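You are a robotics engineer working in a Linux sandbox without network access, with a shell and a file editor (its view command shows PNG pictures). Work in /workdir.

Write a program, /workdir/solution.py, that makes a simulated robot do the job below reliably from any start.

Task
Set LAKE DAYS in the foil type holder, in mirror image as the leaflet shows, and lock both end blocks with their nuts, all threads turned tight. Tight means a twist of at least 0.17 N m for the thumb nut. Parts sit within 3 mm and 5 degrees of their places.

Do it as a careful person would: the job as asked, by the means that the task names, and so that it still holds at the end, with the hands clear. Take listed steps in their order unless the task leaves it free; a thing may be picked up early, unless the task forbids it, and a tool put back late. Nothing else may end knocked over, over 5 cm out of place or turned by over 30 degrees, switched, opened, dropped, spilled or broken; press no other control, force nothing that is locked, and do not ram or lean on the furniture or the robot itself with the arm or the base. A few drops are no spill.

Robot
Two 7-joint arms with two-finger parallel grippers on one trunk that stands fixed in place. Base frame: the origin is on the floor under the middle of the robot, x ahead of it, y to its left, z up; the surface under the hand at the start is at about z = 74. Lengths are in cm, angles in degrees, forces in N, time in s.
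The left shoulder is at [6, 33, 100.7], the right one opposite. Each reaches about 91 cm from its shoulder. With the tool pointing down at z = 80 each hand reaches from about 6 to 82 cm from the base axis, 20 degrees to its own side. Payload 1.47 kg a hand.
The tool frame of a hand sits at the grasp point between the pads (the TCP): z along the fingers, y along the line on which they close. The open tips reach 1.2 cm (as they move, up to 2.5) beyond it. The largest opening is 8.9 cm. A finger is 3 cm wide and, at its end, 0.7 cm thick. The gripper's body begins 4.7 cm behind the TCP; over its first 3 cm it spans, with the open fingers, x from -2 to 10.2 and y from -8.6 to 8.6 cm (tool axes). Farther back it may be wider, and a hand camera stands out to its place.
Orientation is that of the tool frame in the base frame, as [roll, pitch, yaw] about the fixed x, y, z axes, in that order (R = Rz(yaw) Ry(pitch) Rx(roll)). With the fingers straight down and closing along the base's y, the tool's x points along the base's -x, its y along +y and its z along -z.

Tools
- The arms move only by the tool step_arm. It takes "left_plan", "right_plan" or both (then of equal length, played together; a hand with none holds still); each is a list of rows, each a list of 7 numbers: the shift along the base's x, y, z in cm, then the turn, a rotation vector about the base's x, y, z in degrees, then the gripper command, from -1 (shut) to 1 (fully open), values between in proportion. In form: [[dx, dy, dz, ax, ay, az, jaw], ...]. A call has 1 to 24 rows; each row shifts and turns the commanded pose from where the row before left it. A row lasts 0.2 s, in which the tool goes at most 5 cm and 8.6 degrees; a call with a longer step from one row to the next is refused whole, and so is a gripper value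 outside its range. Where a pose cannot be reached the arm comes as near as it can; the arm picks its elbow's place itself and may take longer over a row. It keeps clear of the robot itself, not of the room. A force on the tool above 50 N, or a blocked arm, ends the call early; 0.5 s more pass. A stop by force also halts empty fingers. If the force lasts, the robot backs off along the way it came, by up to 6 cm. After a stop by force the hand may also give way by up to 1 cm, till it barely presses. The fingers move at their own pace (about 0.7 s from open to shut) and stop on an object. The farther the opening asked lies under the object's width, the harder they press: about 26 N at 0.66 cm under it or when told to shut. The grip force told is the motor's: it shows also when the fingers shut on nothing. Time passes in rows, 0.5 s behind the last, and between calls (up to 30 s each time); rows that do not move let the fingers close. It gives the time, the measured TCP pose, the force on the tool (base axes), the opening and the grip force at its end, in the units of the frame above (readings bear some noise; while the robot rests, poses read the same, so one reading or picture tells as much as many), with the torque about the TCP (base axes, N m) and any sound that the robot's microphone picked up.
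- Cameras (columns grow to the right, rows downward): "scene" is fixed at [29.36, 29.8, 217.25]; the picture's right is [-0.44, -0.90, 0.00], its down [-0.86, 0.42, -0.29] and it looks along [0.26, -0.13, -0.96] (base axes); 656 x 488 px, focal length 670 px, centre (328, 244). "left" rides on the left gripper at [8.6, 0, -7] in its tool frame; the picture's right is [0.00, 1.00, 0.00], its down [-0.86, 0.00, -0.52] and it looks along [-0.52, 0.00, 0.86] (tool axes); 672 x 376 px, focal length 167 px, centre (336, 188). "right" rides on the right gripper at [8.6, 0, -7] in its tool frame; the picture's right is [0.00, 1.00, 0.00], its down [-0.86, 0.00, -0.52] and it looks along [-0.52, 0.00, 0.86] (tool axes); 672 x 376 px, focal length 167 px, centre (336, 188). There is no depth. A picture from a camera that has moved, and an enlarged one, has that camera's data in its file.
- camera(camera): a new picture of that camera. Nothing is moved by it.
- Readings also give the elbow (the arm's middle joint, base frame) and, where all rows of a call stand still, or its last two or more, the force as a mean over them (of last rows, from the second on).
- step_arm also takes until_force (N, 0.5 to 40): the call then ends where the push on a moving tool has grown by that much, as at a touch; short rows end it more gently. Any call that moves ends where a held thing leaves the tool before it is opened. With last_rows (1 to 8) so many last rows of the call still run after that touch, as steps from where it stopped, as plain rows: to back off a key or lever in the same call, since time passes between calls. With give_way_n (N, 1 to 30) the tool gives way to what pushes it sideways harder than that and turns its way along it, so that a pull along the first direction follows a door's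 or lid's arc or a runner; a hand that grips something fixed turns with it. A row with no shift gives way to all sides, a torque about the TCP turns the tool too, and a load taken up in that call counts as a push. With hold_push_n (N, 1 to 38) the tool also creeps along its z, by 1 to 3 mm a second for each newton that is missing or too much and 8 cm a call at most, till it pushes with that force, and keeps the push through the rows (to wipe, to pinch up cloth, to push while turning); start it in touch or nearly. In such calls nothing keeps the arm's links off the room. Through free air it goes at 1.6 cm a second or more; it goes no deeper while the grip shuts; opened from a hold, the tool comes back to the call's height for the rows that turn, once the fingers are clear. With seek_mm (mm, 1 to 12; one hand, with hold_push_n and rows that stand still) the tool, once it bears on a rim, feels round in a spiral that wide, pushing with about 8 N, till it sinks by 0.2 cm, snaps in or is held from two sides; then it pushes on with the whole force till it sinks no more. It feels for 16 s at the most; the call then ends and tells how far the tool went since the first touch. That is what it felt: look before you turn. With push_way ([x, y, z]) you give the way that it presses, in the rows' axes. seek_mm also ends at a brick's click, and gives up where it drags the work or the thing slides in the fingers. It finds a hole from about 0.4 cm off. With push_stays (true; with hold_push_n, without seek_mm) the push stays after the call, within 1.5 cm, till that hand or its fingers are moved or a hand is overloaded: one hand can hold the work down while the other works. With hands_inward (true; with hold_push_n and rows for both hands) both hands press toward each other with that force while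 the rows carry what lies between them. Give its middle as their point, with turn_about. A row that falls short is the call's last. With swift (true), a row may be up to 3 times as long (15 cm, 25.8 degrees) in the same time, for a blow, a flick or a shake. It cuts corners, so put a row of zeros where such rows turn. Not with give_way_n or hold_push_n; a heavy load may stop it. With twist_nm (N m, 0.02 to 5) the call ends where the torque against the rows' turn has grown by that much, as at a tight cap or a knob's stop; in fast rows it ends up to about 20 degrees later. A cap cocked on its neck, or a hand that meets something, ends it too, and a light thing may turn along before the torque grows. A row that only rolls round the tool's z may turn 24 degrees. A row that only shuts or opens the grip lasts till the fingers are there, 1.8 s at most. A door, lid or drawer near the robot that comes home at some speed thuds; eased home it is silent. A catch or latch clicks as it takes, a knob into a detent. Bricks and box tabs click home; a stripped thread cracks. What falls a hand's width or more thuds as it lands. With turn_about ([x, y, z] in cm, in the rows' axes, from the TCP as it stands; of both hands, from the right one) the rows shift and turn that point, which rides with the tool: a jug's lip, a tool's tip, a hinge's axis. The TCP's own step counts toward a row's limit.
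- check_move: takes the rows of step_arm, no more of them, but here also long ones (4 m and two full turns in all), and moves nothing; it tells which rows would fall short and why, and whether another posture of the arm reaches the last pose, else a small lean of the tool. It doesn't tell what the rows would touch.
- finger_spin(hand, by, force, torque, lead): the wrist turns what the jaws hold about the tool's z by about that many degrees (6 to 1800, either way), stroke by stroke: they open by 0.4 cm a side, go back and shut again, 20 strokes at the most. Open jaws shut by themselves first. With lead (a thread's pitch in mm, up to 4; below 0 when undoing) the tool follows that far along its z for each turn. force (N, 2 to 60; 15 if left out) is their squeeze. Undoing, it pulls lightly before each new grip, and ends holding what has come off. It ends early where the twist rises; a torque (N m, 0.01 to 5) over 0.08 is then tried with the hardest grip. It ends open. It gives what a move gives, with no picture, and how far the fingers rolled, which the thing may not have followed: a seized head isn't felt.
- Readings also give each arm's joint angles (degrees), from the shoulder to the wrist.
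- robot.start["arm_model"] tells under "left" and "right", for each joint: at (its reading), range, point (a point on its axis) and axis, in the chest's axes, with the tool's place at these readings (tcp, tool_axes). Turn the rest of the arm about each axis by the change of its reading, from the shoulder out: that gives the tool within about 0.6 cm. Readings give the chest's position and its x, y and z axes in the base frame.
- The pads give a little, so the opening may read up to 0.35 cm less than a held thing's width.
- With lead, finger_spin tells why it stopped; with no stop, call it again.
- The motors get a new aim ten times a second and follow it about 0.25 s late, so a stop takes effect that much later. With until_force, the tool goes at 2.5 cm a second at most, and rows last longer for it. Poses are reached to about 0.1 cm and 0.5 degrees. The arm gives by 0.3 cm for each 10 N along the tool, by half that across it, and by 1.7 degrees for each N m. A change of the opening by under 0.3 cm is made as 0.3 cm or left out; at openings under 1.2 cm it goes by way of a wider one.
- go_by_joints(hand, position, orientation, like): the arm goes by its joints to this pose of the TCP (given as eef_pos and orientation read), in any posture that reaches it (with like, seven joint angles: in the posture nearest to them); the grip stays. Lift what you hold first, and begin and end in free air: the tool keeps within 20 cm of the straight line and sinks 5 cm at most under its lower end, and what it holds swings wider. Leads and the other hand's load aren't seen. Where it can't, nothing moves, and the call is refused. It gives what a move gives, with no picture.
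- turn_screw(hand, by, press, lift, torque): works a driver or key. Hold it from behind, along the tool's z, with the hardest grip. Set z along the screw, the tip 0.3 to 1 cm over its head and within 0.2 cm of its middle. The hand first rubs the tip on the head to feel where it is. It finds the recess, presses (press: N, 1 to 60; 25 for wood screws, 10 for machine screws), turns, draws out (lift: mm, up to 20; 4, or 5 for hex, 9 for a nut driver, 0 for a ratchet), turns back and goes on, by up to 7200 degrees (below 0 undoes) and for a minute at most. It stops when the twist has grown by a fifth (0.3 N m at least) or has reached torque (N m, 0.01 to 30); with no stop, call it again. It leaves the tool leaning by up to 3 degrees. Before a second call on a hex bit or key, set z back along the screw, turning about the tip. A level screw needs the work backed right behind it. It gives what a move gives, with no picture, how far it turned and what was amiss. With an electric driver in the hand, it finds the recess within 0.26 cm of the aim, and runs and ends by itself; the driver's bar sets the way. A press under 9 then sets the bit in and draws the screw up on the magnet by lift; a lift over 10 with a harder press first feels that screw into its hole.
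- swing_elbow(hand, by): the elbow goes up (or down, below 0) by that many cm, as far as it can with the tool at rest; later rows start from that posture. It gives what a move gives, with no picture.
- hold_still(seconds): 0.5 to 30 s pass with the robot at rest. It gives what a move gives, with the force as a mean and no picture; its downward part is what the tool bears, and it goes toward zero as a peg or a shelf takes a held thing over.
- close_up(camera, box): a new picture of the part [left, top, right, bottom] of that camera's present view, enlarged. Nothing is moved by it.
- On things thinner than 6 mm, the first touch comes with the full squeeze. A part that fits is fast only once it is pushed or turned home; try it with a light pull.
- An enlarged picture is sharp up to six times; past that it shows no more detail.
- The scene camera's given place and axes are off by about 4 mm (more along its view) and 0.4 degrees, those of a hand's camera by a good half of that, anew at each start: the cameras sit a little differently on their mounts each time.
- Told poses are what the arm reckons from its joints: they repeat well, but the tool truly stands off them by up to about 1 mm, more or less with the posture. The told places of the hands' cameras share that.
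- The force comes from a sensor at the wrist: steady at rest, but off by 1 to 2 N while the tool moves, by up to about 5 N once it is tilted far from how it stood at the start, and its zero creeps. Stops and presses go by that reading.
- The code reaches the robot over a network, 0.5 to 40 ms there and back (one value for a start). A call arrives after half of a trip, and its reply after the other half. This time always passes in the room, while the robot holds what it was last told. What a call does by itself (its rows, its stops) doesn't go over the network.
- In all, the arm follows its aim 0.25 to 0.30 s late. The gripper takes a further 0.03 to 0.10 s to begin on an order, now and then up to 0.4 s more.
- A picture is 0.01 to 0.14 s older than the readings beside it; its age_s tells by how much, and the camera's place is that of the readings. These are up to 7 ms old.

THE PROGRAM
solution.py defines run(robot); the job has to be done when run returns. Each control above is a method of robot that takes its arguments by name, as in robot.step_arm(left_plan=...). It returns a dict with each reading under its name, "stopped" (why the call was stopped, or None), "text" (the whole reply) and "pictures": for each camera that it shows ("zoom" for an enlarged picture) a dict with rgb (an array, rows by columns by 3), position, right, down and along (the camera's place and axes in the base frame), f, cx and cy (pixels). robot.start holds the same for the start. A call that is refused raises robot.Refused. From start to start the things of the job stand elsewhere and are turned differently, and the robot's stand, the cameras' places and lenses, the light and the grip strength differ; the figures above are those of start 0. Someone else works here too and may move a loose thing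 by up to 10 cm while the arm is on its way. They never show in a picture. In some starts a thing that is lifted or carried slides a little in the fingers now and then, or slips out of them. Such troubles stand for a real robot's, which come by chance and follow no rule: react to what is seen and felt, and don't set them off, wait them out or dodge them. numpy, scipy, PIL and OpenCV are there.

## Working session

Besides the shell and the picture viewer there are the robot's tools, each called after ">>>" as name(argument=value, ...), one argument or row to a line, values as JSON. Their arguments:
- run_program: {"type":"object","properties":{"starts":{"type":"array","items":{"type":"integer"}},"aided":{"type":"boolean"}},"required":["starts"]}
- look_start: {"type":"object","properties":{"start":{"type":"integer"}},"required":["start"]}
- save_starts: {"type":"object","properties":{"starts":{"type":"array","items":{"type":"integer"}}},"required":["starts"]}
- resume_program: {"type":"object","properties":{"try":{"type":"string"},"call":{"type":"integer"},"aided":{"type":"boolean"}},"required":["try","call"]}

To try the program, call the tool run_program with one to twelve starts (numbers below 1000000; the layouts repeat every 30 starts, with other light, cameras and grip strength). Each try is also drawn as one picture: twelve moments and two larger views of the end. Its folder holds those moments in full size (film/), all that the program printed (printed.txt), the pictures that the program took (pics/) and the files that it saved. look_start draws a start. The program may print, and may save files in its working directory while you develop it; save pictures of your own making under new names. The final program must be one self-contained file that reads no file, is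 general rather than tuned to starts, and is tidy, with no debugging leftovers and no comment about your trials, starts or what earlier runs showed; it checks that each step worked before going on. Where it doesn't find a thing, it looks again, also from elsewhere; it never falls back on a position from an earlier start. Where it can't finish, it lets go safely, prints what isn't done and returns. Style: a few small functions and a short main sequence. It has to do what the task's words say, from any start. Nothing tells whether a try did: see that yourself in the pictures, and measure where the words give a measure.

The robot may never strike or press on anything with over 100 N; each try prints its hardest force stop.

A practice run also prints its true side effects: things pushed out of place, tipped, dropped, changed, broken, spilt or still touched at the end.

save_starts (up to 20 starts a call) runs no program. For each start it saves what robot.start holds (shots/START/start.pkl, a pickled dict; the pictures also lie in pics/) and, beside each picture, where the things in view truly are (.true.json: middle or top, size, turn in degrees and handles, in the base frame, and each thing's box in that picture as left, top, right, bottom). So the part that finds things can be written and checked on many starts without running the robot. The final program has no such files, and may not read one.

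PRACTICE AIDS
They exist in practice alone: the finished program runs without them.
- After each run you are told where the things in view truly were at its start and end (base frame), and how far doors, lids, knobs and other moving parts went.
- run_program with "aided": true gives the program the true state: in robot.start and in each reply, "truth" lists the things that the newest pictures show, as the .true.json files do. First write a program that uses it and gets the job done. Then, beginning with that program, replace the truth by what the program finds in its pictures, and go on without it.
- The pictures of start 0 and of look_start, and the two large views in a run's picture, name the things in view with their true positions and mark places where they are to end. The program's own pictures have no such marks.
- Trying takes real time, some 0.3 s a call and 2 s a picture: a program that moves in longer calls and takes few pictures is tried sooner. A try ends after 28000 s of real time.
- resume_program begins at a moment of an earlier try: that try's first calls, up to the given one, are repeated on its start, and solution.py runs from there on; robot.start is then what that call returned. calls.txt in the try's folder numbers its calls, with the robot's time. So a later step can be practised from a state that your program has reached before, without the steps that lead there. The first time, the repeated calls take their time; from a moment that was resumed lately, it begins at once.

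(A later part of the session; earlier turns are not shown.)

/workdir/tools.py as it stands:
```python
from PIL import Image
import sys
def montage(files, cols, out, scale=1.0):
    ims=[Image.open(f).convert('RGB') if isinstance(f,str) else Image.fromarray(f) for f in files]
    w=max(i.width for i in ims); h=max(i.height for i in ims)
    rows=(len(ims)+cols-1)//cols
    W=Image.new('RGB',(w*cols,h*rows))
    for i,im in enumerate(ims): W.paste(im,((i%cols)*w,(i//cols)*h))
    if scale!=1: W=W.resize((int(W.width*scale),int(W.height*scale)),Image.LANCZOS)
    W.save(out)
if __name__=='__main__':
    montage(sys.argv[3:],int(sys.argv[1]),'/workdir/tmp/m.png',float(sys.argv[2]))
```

>>> run_program(
  starts=[71,73,74,75,76,77,78,79,80,81,82,83],
)

```text
start 71: the program ran to its end; ended at 1283 s after 562 calls; force stops 0; side effects: none; picture: runs/025_start71/film.png
truly, at the start (base frame, cm): letter l type middle [51.8, 28.1, 75.2], turned -87.0 degrees; letter a type middle [51.4, 10.8, 75.1], turned -7.0 degrees; letter k type middle [58.3, 38.3, 76.4], turned 103.0 degrees; letter e type middle [64.7, -42.8, 76.4], turned -24.0 degrees; word space middle [75.2, -22.3, 76.2], turned 104.0 degrees; letter d type middle [71.2, 44.1, 75.1], turned 174.0 degrees; letter a type middle [58.5, 20.7, 76.8], turned -180.0 degrees; letter y type middle [68.3, -31.0, 76.8], turned 20.0 degrees; letter s type middle [69.2, -36.1, 76.8], turned 66.0 degrees; end block middle [77.5, -33.4, 76.5], turned -90.0 degrees; end block middle [77.5, 32.6, 76.5], turned -90.0 degrees; thumb nut middle [54.5, -5.7, 75.8], turned 172.0 degrees; thumb nut middle [73.2, 30.9, 75.8], turned -6.0 degrees; letter n type middle [60.8, 26.0, 76.8], turned -90.0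 degrees; letter f type middle [67.2, 20.2, 76.8], turned -90.0 degrees; type holder middle [70.2, -1.5, 77.0], turned -90.0 degrees
truly, at the end (base frame, cm): letter l type middle [64.9, -9.5, 78.0], turned -90.0 degrees; letter a type middle [64.9, -7.6, 78.0], turned -90.0 degrees; letter k type middle [65.0, -5.4, 78.0], turned -90.0 degrees; letter e type middle [65.0, -3.5, 78.0], turned -90.0 degrees; word space middle [65.0, -2.1, 77.8], turned -90.0 degrees; letter d type middle [65.0, -0.3, 78.0], turned -90.0 degrees; letter a type middle [65.0, 1.9, 78.0], turned -90.0 degrees; letter y type middle [65.0, 4.2, 78.0], turned -90.0 degrees; letter s type middle [65.0, 6.4, 78.0], turned -90.0 degrees; end block middle [65.0, -12.9, 77.3], turned -90.0 degrees; end block middle [65.0, 9.8, 77.3], turned 90.0 degrees; thumb nut middle [65.0, -13.9, 78.4], turned 142.0 degrees; thumb nut middle [65.0, 11.0, 78.4], turned -26.0 degrees; letter r type middle [60.8, -34.8, 76.8], turned -90.0 degrees; letter n type middle [60.8, 26.0, 76.8], turned -90.0 degrees
Trying again: an end block is not where it was.
Trying again: the type D is not to be seen.
LAKE DAYS is set and both nuts are tight.

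start 73: the program ran to its end; ended at 1095 s after 469 calls; force stops 0; side effects: none; picture: runs/025_start73/film.png
truly, at the start (base frame, cm): letter l type middle [64.7, 44.8, 76.4], turned -135.0 degrees; letter a type middle [78.2, -16.4, 76.4], turned 94.0 degrees; letter k type middle [75.8, 43.8, 76.4], turned 36.0 degrees; letter e type middle [70.1, -35.9, 76.4], turned -32.0 degrees; word space middle [71.3, -21.6, 76.2], turned -128.0 degrees; letter d type middle [51.5, 42.5, 76.4], turned 30.0 degrees; letter a type middle [57.1, 43.3, 76.4], turned 64.0 degrees; letter y type middle [63.7, -22.8, 76.8], turned -113.0 degrees; letter s type middle [46.4, -6.8, 74.9], turned -180.0 degrees; end block middle [72.5, -28.4, 76.5], turned -90.0 degrees; end block middle [72.5, 37.6, 76.5], turned -90.0 degrees; thumb nut middle [76.9, -3.0, 75.8], turned -174.0 degrees; thumb nut middle [70.3, 45.6, 75.8], turned -122.0 degrees; type holder middle [65.2, 3.5, 77.0], turned -90.0 degrees; letter r type middle [55.8, -29.8, 76.8], turned -90.0 degrees; letter n type middle [55.8, 31.0, 76.8], turned -90.0 degrees
truly, at the end (base frame, cm): letter l type middle [60.0, -4.6, 78.0], turned -90.0 degrees; letter a type middle [60.0, -2.6, 78.0], turned -90.0 degrees; letter k type middle [60.0, -0.5, 78.0], turned -90.0 degrees; letter e type middle [60.0, 1.5, 78.0], turned -90.0 degrees; word space middle [60.0, 3.0, 77.8], turned -90.0 degrees; letter d type middle [60.0, 4.7, 78.0], turned -90.0 degrees; letter a type middle [60.0, 7.0, 78.0], turned -90.0 degrees; letter y type middle [60.0, 9.3, 78.0], turned -90.0 degrees; letter s type middle [60.0, 11.4, 78.0], turned -90.0 degrees; end block middle [60.0, -7.9, 77.3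], turned -90.0 degrees; end block middle [60.0, 14.9, 77.3], turned 90.0 degrees; thumb nut middle [60.0, -9.0, 78.4], turned 12.0 degrees; thumb nut middle [60.0, 15.9, 78.4], turned -139.0 degrees; letter n type middle [55.8, 31.0, 76.8], turned -90.0 degrees; letter r type middle [55.8, -29.8, 76.8], turned -90.0 degrees; letter f type middle [62.2, 25.2, 76.8], turned -90.0 degrees
LAKE DAYS is set and both nuts are tight.

start 74: the program ran to its end; ended at 7115 s after 2255 calls; force stops 0; side effects: none; picture: runs/025_start74/film.png
truly, at the start (base frame, cm): letter l type middle [70.2, 20.8, 76.4], turned 10.0 degrees; letter a type middle [57.7, -19.7, 76.8], turned 150.0 degrees; letter k type middle [59.1, 49.4, 75.0], turned 102.0 degrees; letter e type middle [52.7, -12.4, 76.4], turned 86.0 degrees; word space middle [45.9, 0.7, 75.0], turned 47.0 degrees; letter d type middle [62.1, 33.1, 76.8], turned 89.0 degrees; letter a type middle [72.6, 31.9, 76.4], turned -161.0 degrees; letter y type middle [69.2, -15.3, 76.4], turned 124.0 degrees; letter s type middle [60.3, -30.7, 76.8], turned -89.0 degrees; end block middle [72.5, -28.4, 76.5], turned -90.0 degrees; end block middle [72.5, 37.6, 76.5], turned -90.0 degrees; thumb nut middle [78.1, 7.4, 75.8], turned -152.0 degrees; thumb nut middle [68.0, 32.2, 75.8], turned -70.0 degrees; letter r type middle [55.8, -29.8, 76.8], turned -90.0 degrees; type holder middle [65.1, 3.5, 77.0], turned -90.0 degrees
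truly, at the end (base frame, cm): letter l type middle [60.0, -4.6, 78.0], turned -90.0 degrees; letter a type middle [60.0, -2.6, 78.0], turned -90.0 degrees; letter k type middle [60.0, -0.3, 78.0], turned -90.0 degrees; letter e type middle [60.0, 1.6, 78.0], turned -90.0 degrees; word space middle [60.0, 3.1, 77.8], turned -91.0 degrees; letter d type middle [60.0, 4.8, 78.0], turned -90.0 degrees; letter a type middle [60.0, 7.0, 78.0], turned -90.0 degrees; letter y type middle [60.0, 9.3, 78.0], turned -90.0 degrees; letter s type middle [60.0, 11.4, 78.0], turned -90.0 degrees; end block middle [60.0, -7.9, 77.3], turned -90.0 degrees; end block middle [60.0, 14.9, 77.3], turned 90.0 degrees; thumb nut middle [81.0, 3.4, 75.8], turned -159.0 degrees; thumb nut middle [60.0, -8.9, 78.4], turned -133.0 degrees; letter n type middle [55.8, 31.0, 76.8], turned -90.0 degrees; letter r type middle [55.8, -29.8, 76.8], turned -90.0 degrees; letter f type middle [62.2, 25.2, 76.8], turned -90.0 degrees
Trying again: the fingers did not shut squarely on a thumb nut.
Trying again: a thumb nut is not to be seen.
Trying again: a thumb nut is not to be seen.
Trying again: a thumb nut is not to be seen.
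Trying again: a thumb nut is not to be seen.
Trying again: a thumb nut is not to be seen.
Trying again: a thumb nut is not to be seen.
Trying again: a thumb nut is not to be seen.
Trying again: a thumb nut is not to be seen.
Trying again: a thumb nut is not to be seen.
Trying again: a thumb nut is not to be seen.
Trying again: a thumb nut is not to be seen.
Trying again: a thumb nut is not to be seen.
Trying again: a thumb nut is not to be seen.
Trying again: a thumb nut is not to be seen.
Trying again: a thumb nut is not to be seen.
Trying again: a thumb nut is not to be seen.
Trying again: a thumb nut is not to be seen.
Trying again: a thumb nut is not to be seen.
Trying again: a thumb nut is not to be seen.
Not done: a thumb nut is not set; a thumb nut is not to be seen

start 75: the program ran to its end; ended at 919 s after 390 calls; force stops 0; side effects: none; picture: runs/025_start75/film.png
truly, at the start (base frame, cm): letter l type middle [75.1, 8.0, 76.4], turned 82.0 degrees; letter a type middle [75.4, -49.2, 76.4], turned -54.0 degrees; letter k type middle [64.6, 27.4, 76.4], turned 176.0 degrees; letter e type middle [49.5, -28.3, 76.4], turned 62.0 degrees; word space middle [69.0, -29.5, 76.2], turned -107.0 degrees; letter d type middle [52.2, 1.4, 76.4], turned -133.0 degrees; letter a type middle [52.5, 28.0, 76.4], turned -68.0 degrees; letter y type middle [53.7, -50.3, 76.7], turned 1.0 degrees; letter s type middle [68.1, -49.3, 76.4], turned 61.0 degrees; end block middle [72.5, -43.4, 76.5], turned -90.0 degrees; end block middle [72.5, 22.6, 76.5], turned -90.0 degrees; thumb nut middle [77.5, -42.5, 75.8], turned -4.0 degrees; thumb nut middle [76.5, 15.4, 75.8], turned 40.0 degrees; letter n type middle [55.8, 16.0, 76.8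], turned -90.0 degrees; letter f type middle [62.2, 10.2, 76.8], turned -90.0 degrees; letter r type middle [55.8, -44.8, 76.8], turned -90.0 degrees
truly, at the end (base frame, cm): letter l type middle [60.0, -19.6, 78.0], turned -90.0 degrees; letter a type middle [60.0, -17.6, 78.0], turned -90.0 degrees; letter k type middle [60.0, -15.5, 78.0], turned -90.0 degrees; letter e type middle [60.0, -13.6, 78.0], turned -90.0 degrees; word space middle [60.0, -12.1, 77.8], turned -90.0 degrees; letter d type middle [60.0, -10.3, 78.0], turned -90.0 degrees; letter a type middle [60.0, -8.0, 78.0], turned -90.0 degrees; letter y type middle [60.0, -5.7, 78.0], turned -90.0 degrees; letter s type middle [60.0, -3.6, 78.0], turned -90.0 degrees; end block middle [60.0, -22.9, 77.3], turned -90.0 degrees; end block middle [60.0, -0.1, 77.3], turned 90.0 degrees; thumb nut middle [60.0, -23.9, 78.4], turned -4.0 degrees; thumb nut middle [60.0, 1.0, 78.4], turned 7.0 degrees; letter r type middle [55.8, -44.8, 76.8], turned -90.0 degrees
LAKE DAYS is set and both nuts are tight.

start 76: the program ran to its end; ended at 992 s after 453 calls; force stops 0; side effects: none; picture: runs/025_start76/film.png
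truly, at the start (base frame, cm): letter l type middle [54.4, 29.4, 76.4], turned -92.0 degrees; letter a type middle [76.9, -14.8, 76.4], turned -123.0 degrees; letter k type middle [78.2, -2.2, 76.4], turned -169.0 degrees; letter e type middle [60.9, -52.6, 76.4], turned -173.0 degrees; word space middle [75.9, -28.7, 76.2], turned 44.0 degrees; letter d type middle [49.6, 8.1, 76.4], turned 22.0 degrees; letter a type middle [49.8, 21.0, 76.4], turned 158.0 degrees; letter y type middle [71.4, -52.6, 76.4], turned -118.0 degrees; letter s type middle [53.5, -34.8, 76.8], turned 167.0 degrees; end block middle [72.5, -43.4, 76.5], turned -90.0 degrees; end block middle [72.5, 22.6, 76.5], turned -90.0 degrees; thumb nut middle [70.3, -37.3, 75.8], turned -176.0 degrees; thumb nut middle [77.2, 24.2, 75.8], turned 112.0 degrees; letter n type middle [55.8, 16.0, 76.8], turned -90.0 degrees; letter f type middle [62.2, 10.2, 76.8], turned -90.0 degrees; letter r type middle [55.8, -44.8, 76.8], turned -90.0 degrees
truly, at the end (base frame, cm): letter l type middle [60.0, -19.5, 78.0], turned -90.0 degrees; letter a type middle [60.0, -17.6, 78.0], turned -90.0 degrees; letter k type middle [60.0, -15.4, 78.0], turned -90.0 degrees; letter e type middle [60.0, -13.5, 78.0], turned -90.0 degrees; word space middle [60.0, -12.0, 77.8], turned 90.0 degrees; letter d type middle [60.0, -10.3, 78.0], turned -90.0 degrees; letter a type middle [60.0, -8.0, 78.0], turned -90.0 degrees; letter y type middle [60.0, -5.7, 78.0], turned -90.0 degrees; letter s type middle [60.0, -3.6, 78.0], turned -90.0 degrees; end block middle [60.0, -22.9, 77.3], turned -90.0 degrees; end block middle [60.0, -0.1, 77.3], turned 90.0 degrees; thumb nut middle [60.0, -23.9, 78.4], turned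 -178.0 degrees; thumb nut middle [60.0, 1.0, 78.4], turned 80.0 degrees; letter r type middle [55.8, -44.8, 76.8], turned -90.0 degrees
Trying again: the type L sits too badly in the fingers to be set.
LAKE DAYS is set and both nuts are tight.

start 77: the program ran to its end; ended at 1224 s after 523 calls; force stops 0; side effects: none; picture: runs/025_start77/film.png
truly, at the start (base frame, cm): letter l type middle [77.2, 34.5, 76.4], turned 104.0 degrees; letter a type middle [55.5, -8.8, 76.4], turned -68.0 degrees; letter k type middle [63.0, 28.0, 76.8], turned -52.0 degrees; letter e type middle [83.1, -41.9, 76.4], turned 57.0 degrees; word space middle [52.4, -31.0, 74.6], turned 4.0 degrees; letter d type middle [57.4, 5.2, 76.4], turned -29.0 degrees; letter a type middle [59.1, 34.9, 76.4], turned 125.0 degrees; letter y type middle [73.4, -45.7, 76.4], turned 177.0 degrees; letter s type middle [50.5, -16.7, 75.2], turned -95.0 degrees; end block middle [77.5, -38.4, 76.5], turned -90.0 degrees; end block middle [77.5, 27.6, 76.5], turned -90.0 degrees; thumb nut middle [80.3, -24.0, 75.8], turned -105.0 degrees; thumb nut middle [54.2, 23.8, 75.8], turned 48.0 degrees; letter r type middle [60.8, -39.8, 76.8], turned -90.0 degrees; type holder middle [70.2, -6.5, 77.0], turned -90.0 degrees; letter n type middle [60.8, 21.0, 76.8], turned -90.0 degrees
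truly, at the end (base frame, cm): letter l type middle [65.0, -14.5, 78.0], turned -90.0 degrees; letter a type middle [65.0, -12.6, 78.0], turned -90.0 degrees; letter k type middle [65.0, -10.4, 78.0], turned -90.0 degrees; letter e type middle [65.0, -8.5, 78.0], turned -90.0 degrees; word space middle [65.0, -7.1, 77.8], turned -90.0 degrees; letter d type middle [65.0, -5.3, 78.0], turned -90.0 degrees; letter a type middle [65.0, -3.1, 78.0], turned -90.0 degrees; letter y type middle [65.0, -0.8, 78.0], turned -90.0 degrees; letter s type middle [65.0, 1.3, 78.0], turned -90.0 degrees; end block middle [65.0, -17.9, 77.3], turned -90.0 degrees; end block middle [65.0, 4.8, 77.3], turned 90.0 degrees; thumb nut middle [65.0, -18.9, 78.4], turned -168.0 degrees; thumb nut middle [65.0, 6.0, 78.4], turned 18.0 degrees; letter r type middle [60.8, -39.8, 76.8], turned -90.0 degrees
Trying again: the word space is not where it was.
LAKE DAYS is set and both nuts are tight.

start 78: the program ran to its end; ended at 8966 s after 2915 calls; force stops 0; side effects: none; picture: runs/025_start78/film.png
truly, at the start (base frame, cm): letter l type middle [66.5, 43.8, 76.4], turned 37.0 degrees; letter a type middle [72.0, -14.2, 76.4], turned 97.0 degrees; letter k type middle [47.1, 29.7, 75.2], turned 27.0 degrees; letter e type middle [46.4, -29.7, 75.2], turned 110.0 degrees; word space middle [49.8, -9.1, 76.2], turned 77.0 degrees; letter d type middle [75.2, 29.4, 76.4], turned -61.0 degrees; letter a type middle [46.3, 34.8, 75.1], turned 91.0 degrees; letter y type middle [60.6, -31.8, 76.8], turned -120.0 degrees; letter s type middle [49.4, -0.5, 76.4], turned 121.0 degrees; end block middle [72.5, -28.4, 76.5], turned -90.0 degrees; end block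 middle [72.5, 37.6, 76.5], turned -90.0 degrees; thumb nut middle [67.7, -24.6, 75.8], turned 149.0 degrees; thumb nut middle [59.5, 47.5, 75.2], turned 166.0 degrees; letter n type middle [55.8, 31.0, 76.8], turned -90.0 degrees; letter f type middle [62.2, 25.2, 76.8], turned -90.0 degrees; type holder middle [65.1, 3.5, 77.0], turned -90.0 degrees
truly, at the end (base frame, cm): letter l type middle [60.0, -4.5, 78.0], turned -90.0 degrees; letter a type middle [60.0, -2.6, 78.0], turned -90.0 degrees; letter k type middle [60.0, -0.4, 78.0], turned -90.0 degrees; letter e type middle [45.6, -0.1, 74.9], turned -114.0 degrees; word space middle [49.8, -9.1, 76.2], turned 77.0 degrees; letter d type middle [75.2, 29.4, 76.4], turned -61.0 degrees; letter a type middle [46.3, 34.8, 75.1], turned 91.0 degrees; letter y type middle [60.6, -31.8, 76.8], turned -120.0 degrees; letter s type middle [49.4, -0.5, 76.4], turned 121.0 degrees; end block middle [60.0, -7.9, 77.3], turned -90.0 degrees; end block middle [72.5, 37.6, 76.5], turned -90.0 degrees; thumb nut middle [60.0, -8.9, 78.4], turned 156.0 degrees; thumb nut middle [59.5, 47.6, 75.2], turned 166.0 degrees; letter n type middle [55.8, 31.0, 76.8], turned -90.0 degrees; letter r type middle [55.8, -29.8, 76.8], turned -90.0 degrees; letter f type middle [62.2, 25.2, 76.8], turned -90.0 degrees
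Trying again: the right hand was stopped on its way: stopped in row 4 (right hand): the held thing left the tool; the commanded pose is now the measured one.
Trying again: the left hand was stopped on its way: stopped in row 9 (left hand): the held thing left the tool; the commanded pose is now the measured one.
Trying again: the type E is not to be seen.
Trying again: the type E is not to be seen.
Trying again: the type E is not to be seen.
Trying again: the type E is not to be seen.
Trying again: the type E is not to be seen.
Trying again: the type E is not to be seen.
Trying again: the type E is not to be seen.
Trying again: the type E is not to be seen.
Trying again: the type E is not to be seen.
Trying again: the type E is not to be seen.
Trying again: the type E is not to be seen.
Trying again: the type E is not to be seen.
Trying again: the type E is not to be seen.
Trying again: the type E is not to be seen.
Trying again: the type E is not to be seen.
Trying again: the type E is not to be seen.
Trying again: the type E is not to be seen.
Trying again: the type E is not to be seen.
Not done: the type E is not set; the word space is not set; the type D is not set; the type A is not set; the type Y is not set; the type S is not set; an end block is not set; a thumb nut is not set; the type E is not to be seen

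start 79: the program ran to its end; ended at 1817 s after 736 calls; force stops 0; side effects: none; picture: runs/025_start79/film.png
truly, at the start (base frame, cm): letter l type middle [59.5, 23.6, 76.8], turned -166.0 degrees; letter a type middle [47.5, -13.1, 75.2], turned 5.0 degrees; letter k type middle [71.2, 25.9, 76.4], turned -139.0 degrees; letter e type middle [56.0, -42.2, 76.4], turned 93.0 degrees; word space middle [47.2, -35.5, 75.0], turned 177.0 degrees; letter d type middle [60.8, 40.4, 76.4], turned 2.0 degrees; letter a type middle [46.4, 25.2, 75.2], turned 55.0 degrees; letter y type middle [53.3, -15.5, 76.4], turned 168.0 degrees; letter s type middle [59.4, -20.9, 76.8], turned 57.0 degrees; end block middle [72.5, -33.4, 76.5], turned -90.0 degrees; end block middle [72.5, 32.6, 76.5], turned -90.0 degrees; thumb nut middle [76.9, -41.5, 75.8], turned -66.0 degrees; thumb nut middle [67.5, 39.2, 75.8], turned 88.0 degrees; letter n type middle [55.8, 26.0, 76.8], turned -90.0 degrees; letter r type middle [55.8, -34.8, 76.8], turned -90.0 degrees; letter f type middle [62.2, 20.2, 76.8], turned -90.0 degrees
truly, at the end (base frame, cm): letter l type middle [60.0, -9.6, 78.0], turned -90.0 degrees; letter a type middle [60.0, -7.7, 78.0], turned -90.0 degrees; letter k type middle [60.0, -5.4, 78.0], turned -90.0 degrees; letter e type middle [60.0, -3.4, 78.0], turned -90.0 degrees; word space middle [60.0, -1.9, 77.8], turned 90.0 degrees; letter d type middle [60.0, -0.3, 78.0], turned -90.0 degrees; letter a type middle [60.0, 1.9, 78.0], turned -90.0 degrees; letter y type middle [60.0, 4.2, 78.0], turned -90.0 degrees; letter s type middle [60.0, 6.5, 78.0], turned -90.0 degrees; end block middle [60.0, -12.9, 77.3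], turned -90.0 degrees; end block middle [60.0, 9.9, 77.3], turned 90.0 degrees; thumb nut middle [60.0, -13.9, 78.4], turned 13.0 degrees; thumb nut middle [60.0, 11.0, 78.4], turned 76.0 degrees; letter r type middle [55.8, -34.8, 76.8], turned -90.0 degrees; letter n type middle [55.8, 26.0, 76.8], turned -90.0 degrees
truly, parts that move: pick-up locker 13 door turns from 0 (shut) to 100 (open) degrees: 0 at the start, 0 to 0 on the way, 0 at the end
Trying again: the right hand was stopped on its way: stopped in row 8 (right hand): the held thing left the tool; the commanded pose is now the measured one.
Trying again: the fingers met something on their way down to the type L.
Trying again: the left hand was stopped on its way: stopped in row 4 (left hand): the held thing left the tool; the commanded pose is now the measured one.
Trying again: the type A is not where it was.
Trying again: an end block is not in the fingers as it should be.
LAKE DAYS is set and both nuts are tight.

start 80: the program ran to its end; ended at 958 s after 402 calls; force stops 0; side effects: none; picture: runs/025_start80/film.png
truly, at the start (base frame, cm): letter l type middle [64.7, 39.1, 75.2], turned 23.0 degrees; letter a type middle [54.7, -46.7, 76.4], turned 108.0 degrees; letter k type middle [56.1, 35.3, 76.4], turned -109.0 degrees; letter e type middle [51.7, -9.6, 76.4], turned 140.0 degrees; word space middle [74.1, -45.7, 76.2], turned -138.0 degrees; letter d type middle [64.7, 20.6, 76.8], turned 98.0 degrees; letter a type middle [68.1, 14.1, 76.4], turned 157.0 degrees; letter y type middle [53.3, -15.0, 76.4], turned 26.0 degrees; letter s type middle [46.1, -22.8, 75.2], turned -102.0 degrees; end block middle [72.5, -38.4, 76.5], turned -90.0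 degrees; end block middle [72.5, 27.6, 76.5], turned -90.0 degrees; thumb nut middle [52.1, -22.3, 75.8], turned 58.0 degrees; thumb nut middle [34.5, 19.6, 74.6], turned 51.0 degrees; type holder middle [65.2, -6.5, 77.0], turned -90.0 degrees; letter n type middle [55.8, 21.0, 76.8], turned -90.0 degrees; letter f type middle [62.2, 15.2, 76.8], turned -90.0 degrees
truly, at the end (base frame, cm): letter l type middle [60.0, -14.5, 78.0], turned -90.0 degrees; letter a type middle [60.0, -12.6, 78.0], turned -90.0 degrees; letter k type middle [60.0, -10.4, 78.0], turned -90.0 degrees; letter e type middle [59.9, -8.5, 78.0], turned -90.0 degrees; word space middle [59.9, -7.0, 77.8], turned -90.0 degrees; letter d type middle [60.0, -5.2, 78.0], turned -90.0 degrees; letter a type middle [59.9, -3.0, 78.0], turned -90.0 degrees; letter y type middle [60.0, -0.7, 78.0], turned -90.0 degrees; letter s type middle [60.0, 1.4, 78.0], turned -90.0 degrees; end block middle [60.0, -17.8, 77.3], turned -90.0 degrees; end block middle [60.0, 4.8, 77.3], turned 90.0 degrees; thumb nut middle [60.0, -19.0, 78.4], turned -35.0 degrees; thumb nut middle [60.0, 5.9, 78.4], turned 32.0 degrees; letter r type middle [55.8, -39.8, 76.8], turned -90.0 degrees; letter n type middle [55.8, 21.0, 76.8], turned -90.0 degrees
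LAKE DAYS is set and both nuts are tight.

start 81: the program ran to its end; ended at 1034 s after 462 calls; force stops 0; side effects: none; picture: runs/025_start81/film.png
truly, at the start (base frame, cm): letter l type middle [54.4, 39.3, 76.4], turned 18.0 degrees; letter a type middle [53.0, -11.5, 76.4], turned 70.0 degrees; letter k type middle [66.8, 41.4, 76.4], turned 83.0 degrees; letter e type middle [45.9, -23.9, 75.2], turned -29.0 degrees; word space middle [49.7, -35.4, 76.2], turned -89.0 degrees; letter d type middle [69.3, 37.6, 76.4], turned 177.0 degrees; letter a type middle [69.0, 27.0, 76.4], turned 180.0 degrees; letter y type middle [62.4, -33.5, 76.8], turned 48.0 degrees; letter s type middle [47.3, -10.3, 75.2], turned -89.0 degrees; end block middle [72.5, -33.4, 76.5], turned -90.0 degrees; end block middle [72.5, 32.6, 76.5], turned -90.0 degrees; thumb nut middle [49.6, -1.4, 75.8], turned 150.0 degrees; thumb nut middle [49.9, 23.4, 75.8], turned 12.0 degrees; letter n type middle [55.8, 26.0, 76.8], turned -90.0 degrees; letter f type middle [62.2, 20.2, 76.8], turned -90.0 degrees; type holder middle [65.2, -1.5, 77.0], turned -90.0 degrees
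truly, at the end (base frame, cm): letter l type middle [60.0, -9.6, 78.0], turned -90.0 degrees; letter a type middle [60.0, -7.6, 78.0], turned -90.0 degrees; letter k type middle [60.0, -5.5, 78.0], turned -90.0 degrees; letter e type middle [60.0, -3.6, 78.0], turned -90.0 degrees; word space middle [60.0, -2.0, 77.8], turned 90.0 degrees; letter d type middle [60.0, -0.3, 78.0], turned -90.0 degrees; letter a type middle [60.0, 1.9, 78.0], turned -90.0 degrees; letter y type middle [59.9, 4.2, 78.0], turned -90.0 degrees; letter s type middle [60.0, 6.3, 78.0], turned -90.0 degrees; end block middle [60.0, -12.9, 77.3], turned -90.0 degrees; end block middle [60.0, 9.9, 77.3], turned 90.0 degrees; thumb nut middle [60.0, -14.0, 78.4], turned 117.0 degrees; thumb nut middle [60.0, 10.9, 78.4], turned 3.0 degrees; letter r type middle [55.8, -34.8, 76.8], turned -90.0 degrees; letter n type middle [55.8, 26.0, 76.8], turned -90.0 degrees
Trying again: the type A is not where it was.
LAKE DAYS is set and both nuts are tight.

start 82: the program ran to its end; ended at 954 s after 415 calls; force stops 0; side effects: none; picture: runs/025_start82/film.png
truly, at the start (base frame, cm): letter l type middle [55.5, 7.7, 76.8], turned -4.0 degrees; letter a type middle [46.5, -41.0, 75.2], turned -1.0 degrees; letter k type middle [47.3, 22.2, 75.7], turned -64.0 degrees; letter e type middle [49.9, -45.0, 76.4], turned -114.0 degrees; word space middle [73.4, -30.2, 76.2], turned 171.0 degrees; letter d type middle [77.7, 10.4, 76.4], turned 122.0 degrees; letter a type middle [53.7, 31.3, 76.4], turned 137.0 degrees; letter y type middle [71.7, -35.8, 76.4], turned 117.0 degrees; letter s type middle [60.8, -53.6, 76.4], turned -164.0 degrees; end block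 middle [72.5, -43.4, 76.5], turned -90.0 degrees; end block middle [72.5, 22.6, 76.5], turned -90.0 degrees; thumb nut middle [71.7, -52.7, 75.8], turned -16.0 degrees; thumb nut middle [49.2, 1.3, 75.8], turned 152.0 degrees; letter n type middle [55.8, 16.0, 76.8], turned -90.0 degrees; letter f type middle [62.2, 10.2, 76.8], turned -90.0 degrees; type holder middle [65.2, -11.5, 77.0], turned -90.0 degrees
truly, at the end (base frame, cm): letter l type middle [59.9, -19.6, 78.0], turned -90.0 degrees; letter a type middle [60.0, -17.7, 78.0], turned -90.0 degrees; letter k type middle [60.0, -15.5, 78.0], turned -90.0 degrees; letter e type middle [60.0, -13.6, 78.0], turned -90.0 degrees; word space middle [59.9, -12.1, 77.8], turned -90.0 degrees; letter d type middle [60.0, -10.3, 78.0], turned -90.0 degrees; letter a type middle [60.0, -8.1, 78.0], turned -90.0 degrees; letter y type middle [60.0, -5.8, 78.0], turned -90.0 degrees; letter s type middle [60.0, -3.6, 78.0], turned -90.0 degrees; end block middle [60.0, -22.9, 77.3], turned -90.0 degrees; end block middle [60.0, -0.2, 77.3], turned 90.0 degrees; thumb nut middle [60.0, -23.9, 78.4], turned -17.0 degrees; thumb nut middle [60.0, 1.0, 78.4], turned 138.0 degrees; letter r type middle [55.8, -44.8, 76.8], turned -90.0 degrees
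LAKE DAYS is set and both nuts are tight.

start 83: the program ran to its end; ended at 1087 s after 525 calls; force stops 0; side effects: none; picture: runs/025_start83/film.png
truly, at the start (base frame, cm): letter l type middle [73.5, 20.3, 76.4], turned 130.0 degrees; letter a type middle [71.5, -23.4, 76.4], turned 116.0 degrees; letter k type middle [62.2, 40.5, 76.4], turned -76.0 degrees; letter e type middle [55.0, -22.9, 76.8], turned -81.0 degrees; word space middle [58.9, -26.7, 76.6], turned -118.0 degrees; letter d type middle [56.7, 18.3, 76.8], turned 144.0 degrees; letter a type middle [49.9, 19.9, 76.7], turned -68.0 degrees; letter y type middle [77.1, -21.7, 76.4], turned -16.0 degrees; letter s type middle [50.3, -10.1, 76.4], turned -72.0 degrees; end block middle [72.5, -33.4, 76.5], turned -90.0 degrees; end block middle [72.5, 32.6, 76.5], turned -90.0 degrees; thumb nut middle [77.2, 9.5, 75.8], turned 173.0 degrees; thumb nut middle [77.1, 14.9, 75.8], turned 96.0 degrees; letter n type middle [55.8, 26.0, 76.8], turned -90.0 degrees; letter f type middle [62.2, 20.2, 76.8], turned -90.0 degrees; type holder middle [65.2, -1.5, 77.0], turned -90.0 degrees
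truly, at the end (base frame, cm): letter l type middle [60.0, -9.5, 78.0], turned -90.0 degrees; letter a type middle [60.0, -7.6, 78.0], turned -90.0 degrees; letter k type middle [60.0, -5.4, 78.0], turned -90.0 degrees; letter e type middle [60.0, -3.5, 78.0], turned -90.0 degrees; word space middle [60.0, -2.1, 77.8], turned -90.0 degrees; letter d type middle [60.0, -0.3, 78.0], turned -90.0 degrees; letter a type middle [60.0, 2.0, 78.0], turned -90.0 degrees; letter y type middle [60.0, 4.3, 78.0], turned -90.0 degrees; letter s type middle [60.0, 6.4, 78.0], turned -90.0 degrees; end block middle [60.0, -12.9, 77.3], turned -90.0 degrees; end block middle [60.0, 9.9, 77.3], turned 90.0 degrees; thumb nut middle [60.0, -13.9, 78.4], turned 107.0 degrees; thumb nut middle [60.0, 11.0, 78.4], turned 78.0 degrees; letter r type middle [55.8, -34.8, 76.8], turned -90.0 degrees; letter n type middle [55.8, 26.0, 76.8], turned -90.0 degrees
Trying again: the type A is not in the fingers as it should be.
Trying again: the left hand was stopped on its way: stopped in row 8 (left hand): the held thing left the tool; the commanded pose is now the measured one.
LAKE DAYS is set and both nuts are tight.
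```

```bash
cd /workdir
cp solution.py tmp/solution_025.py; for s in 74 78; do ls runs/025_start$s/pics | wc -l; tail -3 runs/025_start$s/calls.txt; done; cat runs/025_start78/pics/$(ls runs/025_start78/pics | grep json | sed -n 30p); cat dat.py | head -30
```

```text
2280
2253 7110.7 s step_arm
2254 7112.0 s step_arm
2255 7115.4 s step_arm
2908
2913 8960.8 s step_arm
2914 8962.2 s step_arm
2915 8966.0 s step_arm
{"position": [72.39, 38.12, 93.31], "right": [-0.2572, -0.9663, -0.005], "down": [-0.8273, 0.2175, 0.518], "along": [-0.4995, 0.1373, -0.8554], "f": 565.9, "cx": 347.9, "cy": 552.1, "age_s": 0.022}import sys; sys.path.insert(0,'/workdir')
from core import *
import pickle,glob,time
from tools import montage
np.set_printoptions(suppress=True,precision=2,linewidth=200)
def load(i):
    D=pickle.load(open(sorted(glob.glob(f'/workdir/runs/01[01]_start{i}/data.pkl'))[-1],'rb'))
    return D
def view(D,p):
    v=View(p,D['mounts'][p['hand']],8.88); v.rgb=p['rgb']; v.hand=p['hand']; return v
SETS=(2,10,8,15,17,18,19,22,23,27,3,11)
def kind_of(name):
    return {'word space':'space','end block':'block','thumb nut':'nut'}.get(name) or (name.split()[1].upper() if name.startswith('letter') else None)
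def rectify(v,pose,half,res,img=None):
    g=np.arange(-half,half+1e-6,res); X,Y=np.meshgrid(g,-g)
    P=apply(pose,np.c_[X.ravel(),Y.ravel(),0*X.ravel()]).reshape(len(g),len(g),3)
    return v.sample(v.project(P),img)
```

View /workdir/runs/025_start78/film.png

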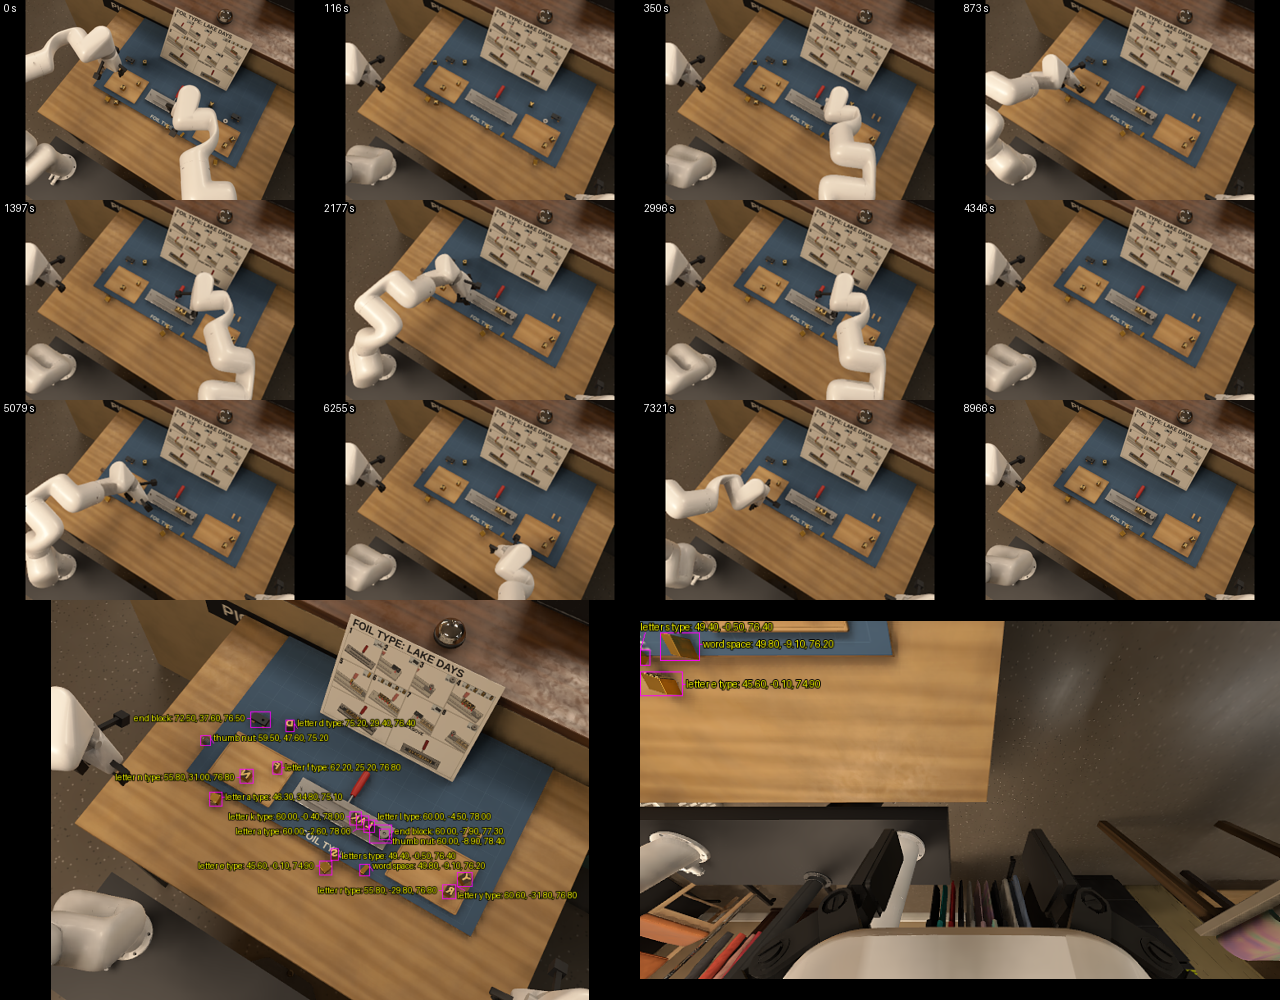

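View /workdir/runs/025_start74/film.png

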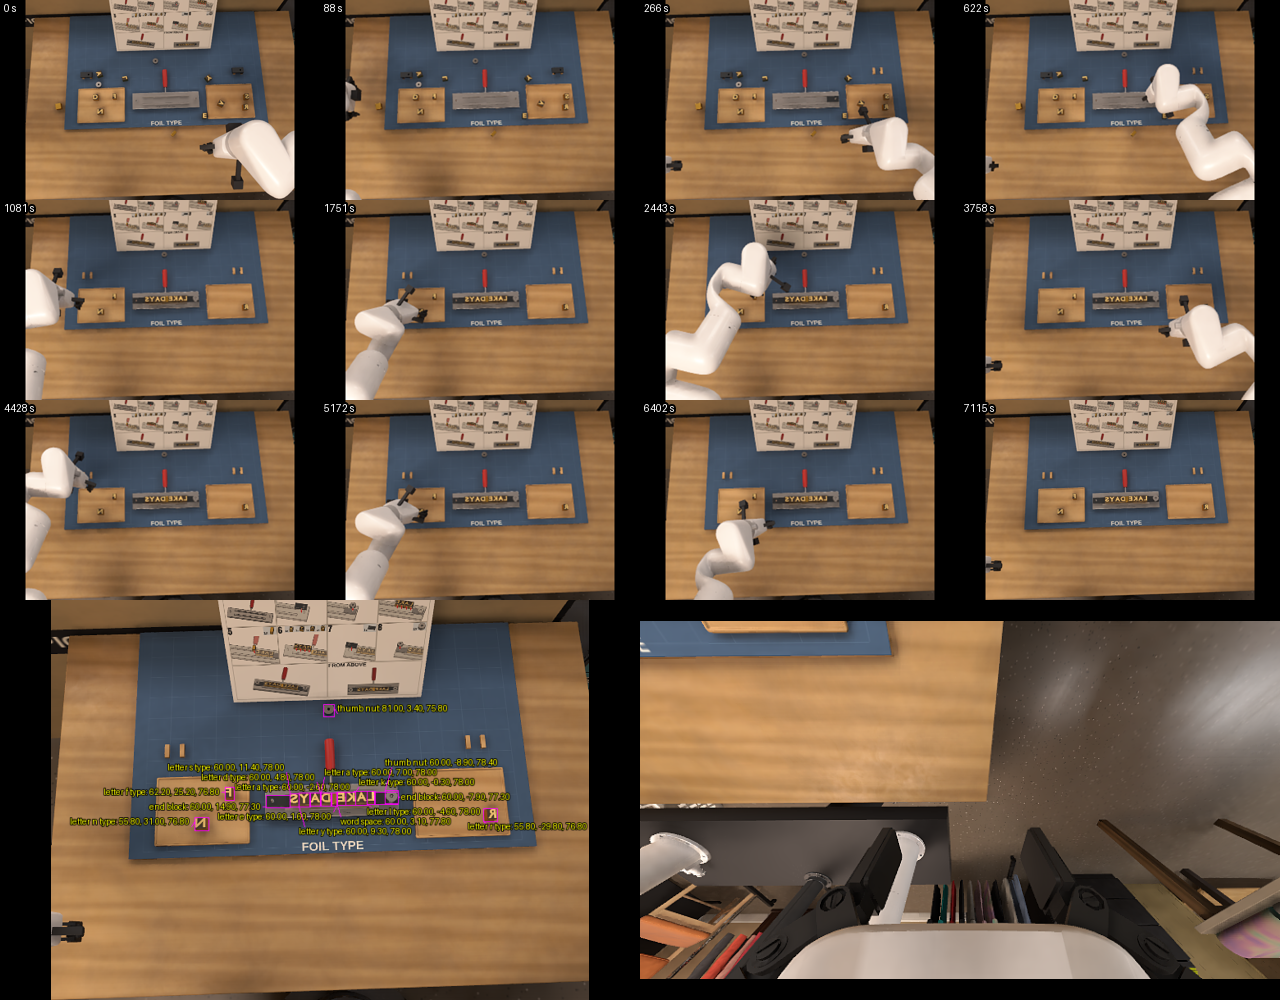

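```bash
cd /workdir && ls && wc -l src/* && cat src/e_blobs.py && cat src/z_main.py
```

```text
ba.py
core.py
dat.py
ed.py
final.py
lib0.py
mk.sh
mkres.py
pics
rd.py
rect.py
runs
shots
solution.py
src
start0
t1.py
t2.py
t3.py
tab.py
tmp
tools.py
  223 src/a_base.py
  204 src/b_arm.py
  251 src/c_cam.py
  147 src/d_holder.py
   52 src/e_blobs.py
  254 src/f_shapes.py
  178 src/g_stock.py
  110 src/h_plan.py
  242 src/i_act.py
   94 src/z_main.py
 1755 total
# ---------------------------------------------------------------- finding loose things

def unlike_its_line(tint, axis):
    """How far each cell's tint is from recurring three times, 3 to 8 cm away along this axis."""
    pad = [(0, 0)] * 3
    pad[axis] = (40, 40)
    padded, cells = np.pad(tint, pad, constant_values=np.nan), np.arange(tint.shape[axis]) + 40
    apart = [np.linalg.norm(padded.take(cells + side * step, axis) - tint, axis=-1)
             for side in (1, -1) for step in range(15, 41, 5)]
    return np.sort(apart, axis=0)[2]


def strangeness(view, points):
    """How unlike the plain bench and its straight edges each of a grid of points looks; nan where it isn't seen."""
    result = np.full(points.shape[:2], np.nan, np.float32)
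    shown = view.frames(points) & (unit(view.eye - points)[..., 2] > 0.62)
    if shown.any():
        part = np.ix_(shown.any(1), shown.any(0))
        plain = cv2.morphologyEx(view.sample(view.project(points[part])), cv2.MORPH_OPEN, np.ones((3, 3), np.uint8))
        red, green, blue = np.moveaxis(np.log(plain + 12), -1, 0)
        tint = np.dstack([1.5 * (red - green), blue - green, 0.3 * green])
        tint[~shown[part]] = np.nan
        unlike = np.fmin(unlike_its_line(tint, 0), unlike_its_line(tint, 1))
        result[part] = np.clip((unlike - 0.07) / 0.1, 0, 1)
    return result


def find_blobs(views, bench):
    """The middles of the things that stand out in all the views that show their place, clearest first."""
    cell = 0.2
    xs, ys = steps(TABLE[1] - 1, cell), np.arange(TABLE[2] + 1, 30, cell)
    local = grid(xs, ys, [0]).reshape(len(xs), len(ys), 3)
    points = bench.world(local)
    points[..., 2] = np.minimum(bench.height(points), bench.holder[2, 3]) + 0.8
    maps = np.array([strangeness(view, points) for view in views])
    seen = np.isfinite(maps).sum(0)
    hull = np.exp(np.nansum(np.log(maps + 0.4), 0) / np.maximum(seen, 1)) - 0.4
    leaflet = (-LEAFLET_HALF_WIDTH - 1, LEAFLET_HALF_WIDTH + 1, LEAFLET_FOOT - 1.5, 50, 0)
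    hull[(seen == 0) | inside(leaflet, local) | inside(HOLDER[-1], local, 0.5)] = 0
    hull = hull.astype(np.float32)
    smooth = cv2.GaussianBlur(hull, (0, 0), 0.6 / cell)
    blobs = []
    while smooth.max() > 0.3:
        peak = np.unravel_index(smooth.argmax(), smooth.shape)
        apart = np.linalg.norm(local - local[peak], axis=-1)
        weights = hull * (apart < 1.9)
        middle = np.tensordot(weights, points, 2) / weights.sum()
        blobs.append((np.r_[middle[:2], bench.height(middle) + 1.1], smooth[peak]))
        smooth[apart < 2.4] = 0
    return blobs


# ---------------------------------------------------------------- the job

def choose(bench, kind):
    """Of the loose pieces of this kind: one that is on the holder already, else the one farthest to the right."""
    pieces = [piece for piece in bench.loose if piece.kind == kind]
    if not pieces:
        raise Trouble(f'{name_of(kind)} is not to be seen')
    return max(pieces, key=lambda piece: (on_plate(bench, piece), bench.local(piece.place)[0]))


def move(arms, bench, piece, goal):
    """Move the piece once: into the holder, or to the table for another grasp. Returns the arm that set it, if any."""
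    plan = plan_move(arms, bench, piece, None if goal is None else bench.holder @ goal)
    if not plan:
        bench.loose.remove(piece)
        raise Trouble(f'no grasp is free for {name_of(piece.kind)}')
    arm, grasp, piece.pose, end, is_goal = plan
    note('MOVE', piece.kind, arm.side, is_goal, bench.local(piece.place), lean(piece.pose @ grasp), lean(end @ grasp), arm.reading['clock'])
    pick_up(call_up(arm, arms, bench), bench, piece, grasp)
    if is_goal:
        put_in_holder(arm, bench, inv(bench.holder) @ end)
        return arm
    put_down(arm, bench, end @ grasp)
    inspect(arms, bench, end[:3, 3], end[:3, 2])
    return None


def advance(arms, bench):
    """Do the next thing that the leaflet's next step needs."""
    kind, goal = STEPS[len(bench.row)]
    piece = choose(bench, kind)
    strays = [other for other in bench.loose if on_plate(bench, other) and other.kind != 'unknown']
    strays = [other for other in strays if other is not piece]
    if strays:
        move(arms, bench, min(strays, key=lambda stray: bench.local(stray.place)[0]), None)
        return
    if kind == 'nut':
        if not on_stud(bench, piece, goal):
            on_thread = moved(goal, (NUT_ON_THREAD - goal[2, 3]) * UP)
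            if move(arms, bench, piece, on_thread):
                bench.loose.append(Piece(kind, bench.holder @ on_thread))
            return
        arm = tighten(arms, bench, piece, goal)
        bench.loose.remove(piece)
    else:
        arm = move(arms, bench, piece, goal)
    if arm:
        bench.row.append(Piece(kind, bench.holder @ goal))
        misplaced = check_row(arm, bench)
        if misplaced:
            raise Trouble(f'{name_of(misplaced.kind)} is out of its place in the holder')


def recover(arms, bench):
    """After a mishap, find out anew where everything is; what is lost may lie on the pieces that are set."""
    check_row(nearest_arm(arms, bench, bench.holder[:3, 3]), bench)
    take_stock(arms, bench, survey_bench(arms, bench))
    for piece in bench.row[:-3:-1]:
        if missing(bench):
            inspect(arms, bench, apply(piece.pose, np.array([(HOLE_X * (piece.kind == 'block'), 0, 0)]))[0] + 1.5 * UP)


def do_job(arms, bench):
    """Work through the steps, taking stock again after each mishap. Returns the trouble that is left, if any."""
    mishaps, trouble = 0, None
    for _ in range(100):
        if len(bench.row) == len(STEPS) or mishaps > 20:
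            break
        try:
            if trouble:
                print(f'Trying again: {trouble}.')
                recover(arms, bench)
            trouble = None
            advance(arms, bench)
        except Trouble as mishap:
            mishaps, trouble = mishaps + 1, mishap
            for arm in arms:
                if not arm.parked:
                    let_go(arm, bench)
    return trouble


def run(robot):
    arms = [Arm(robot, side) for side in ('left', 'right')]
    try:
        bench = get_bearings(robot, arms)
    except Trouble as trouble:
        print(f'Nothing is done: {trouble}.')
        return
    trouble = do_job(arms, bench)
    for arm in arms:
        park(arm, bench)
    left_over = [f'{name_of(kind)} is not set' for kind, _ in STEPS[len(bench.row):]] + [str(trouble)] * bool(trouble)
    print('Not done: ' + '; '.join(left_over) if left_over else 'LAKE DAYS is set and both nuts are tight.')
```

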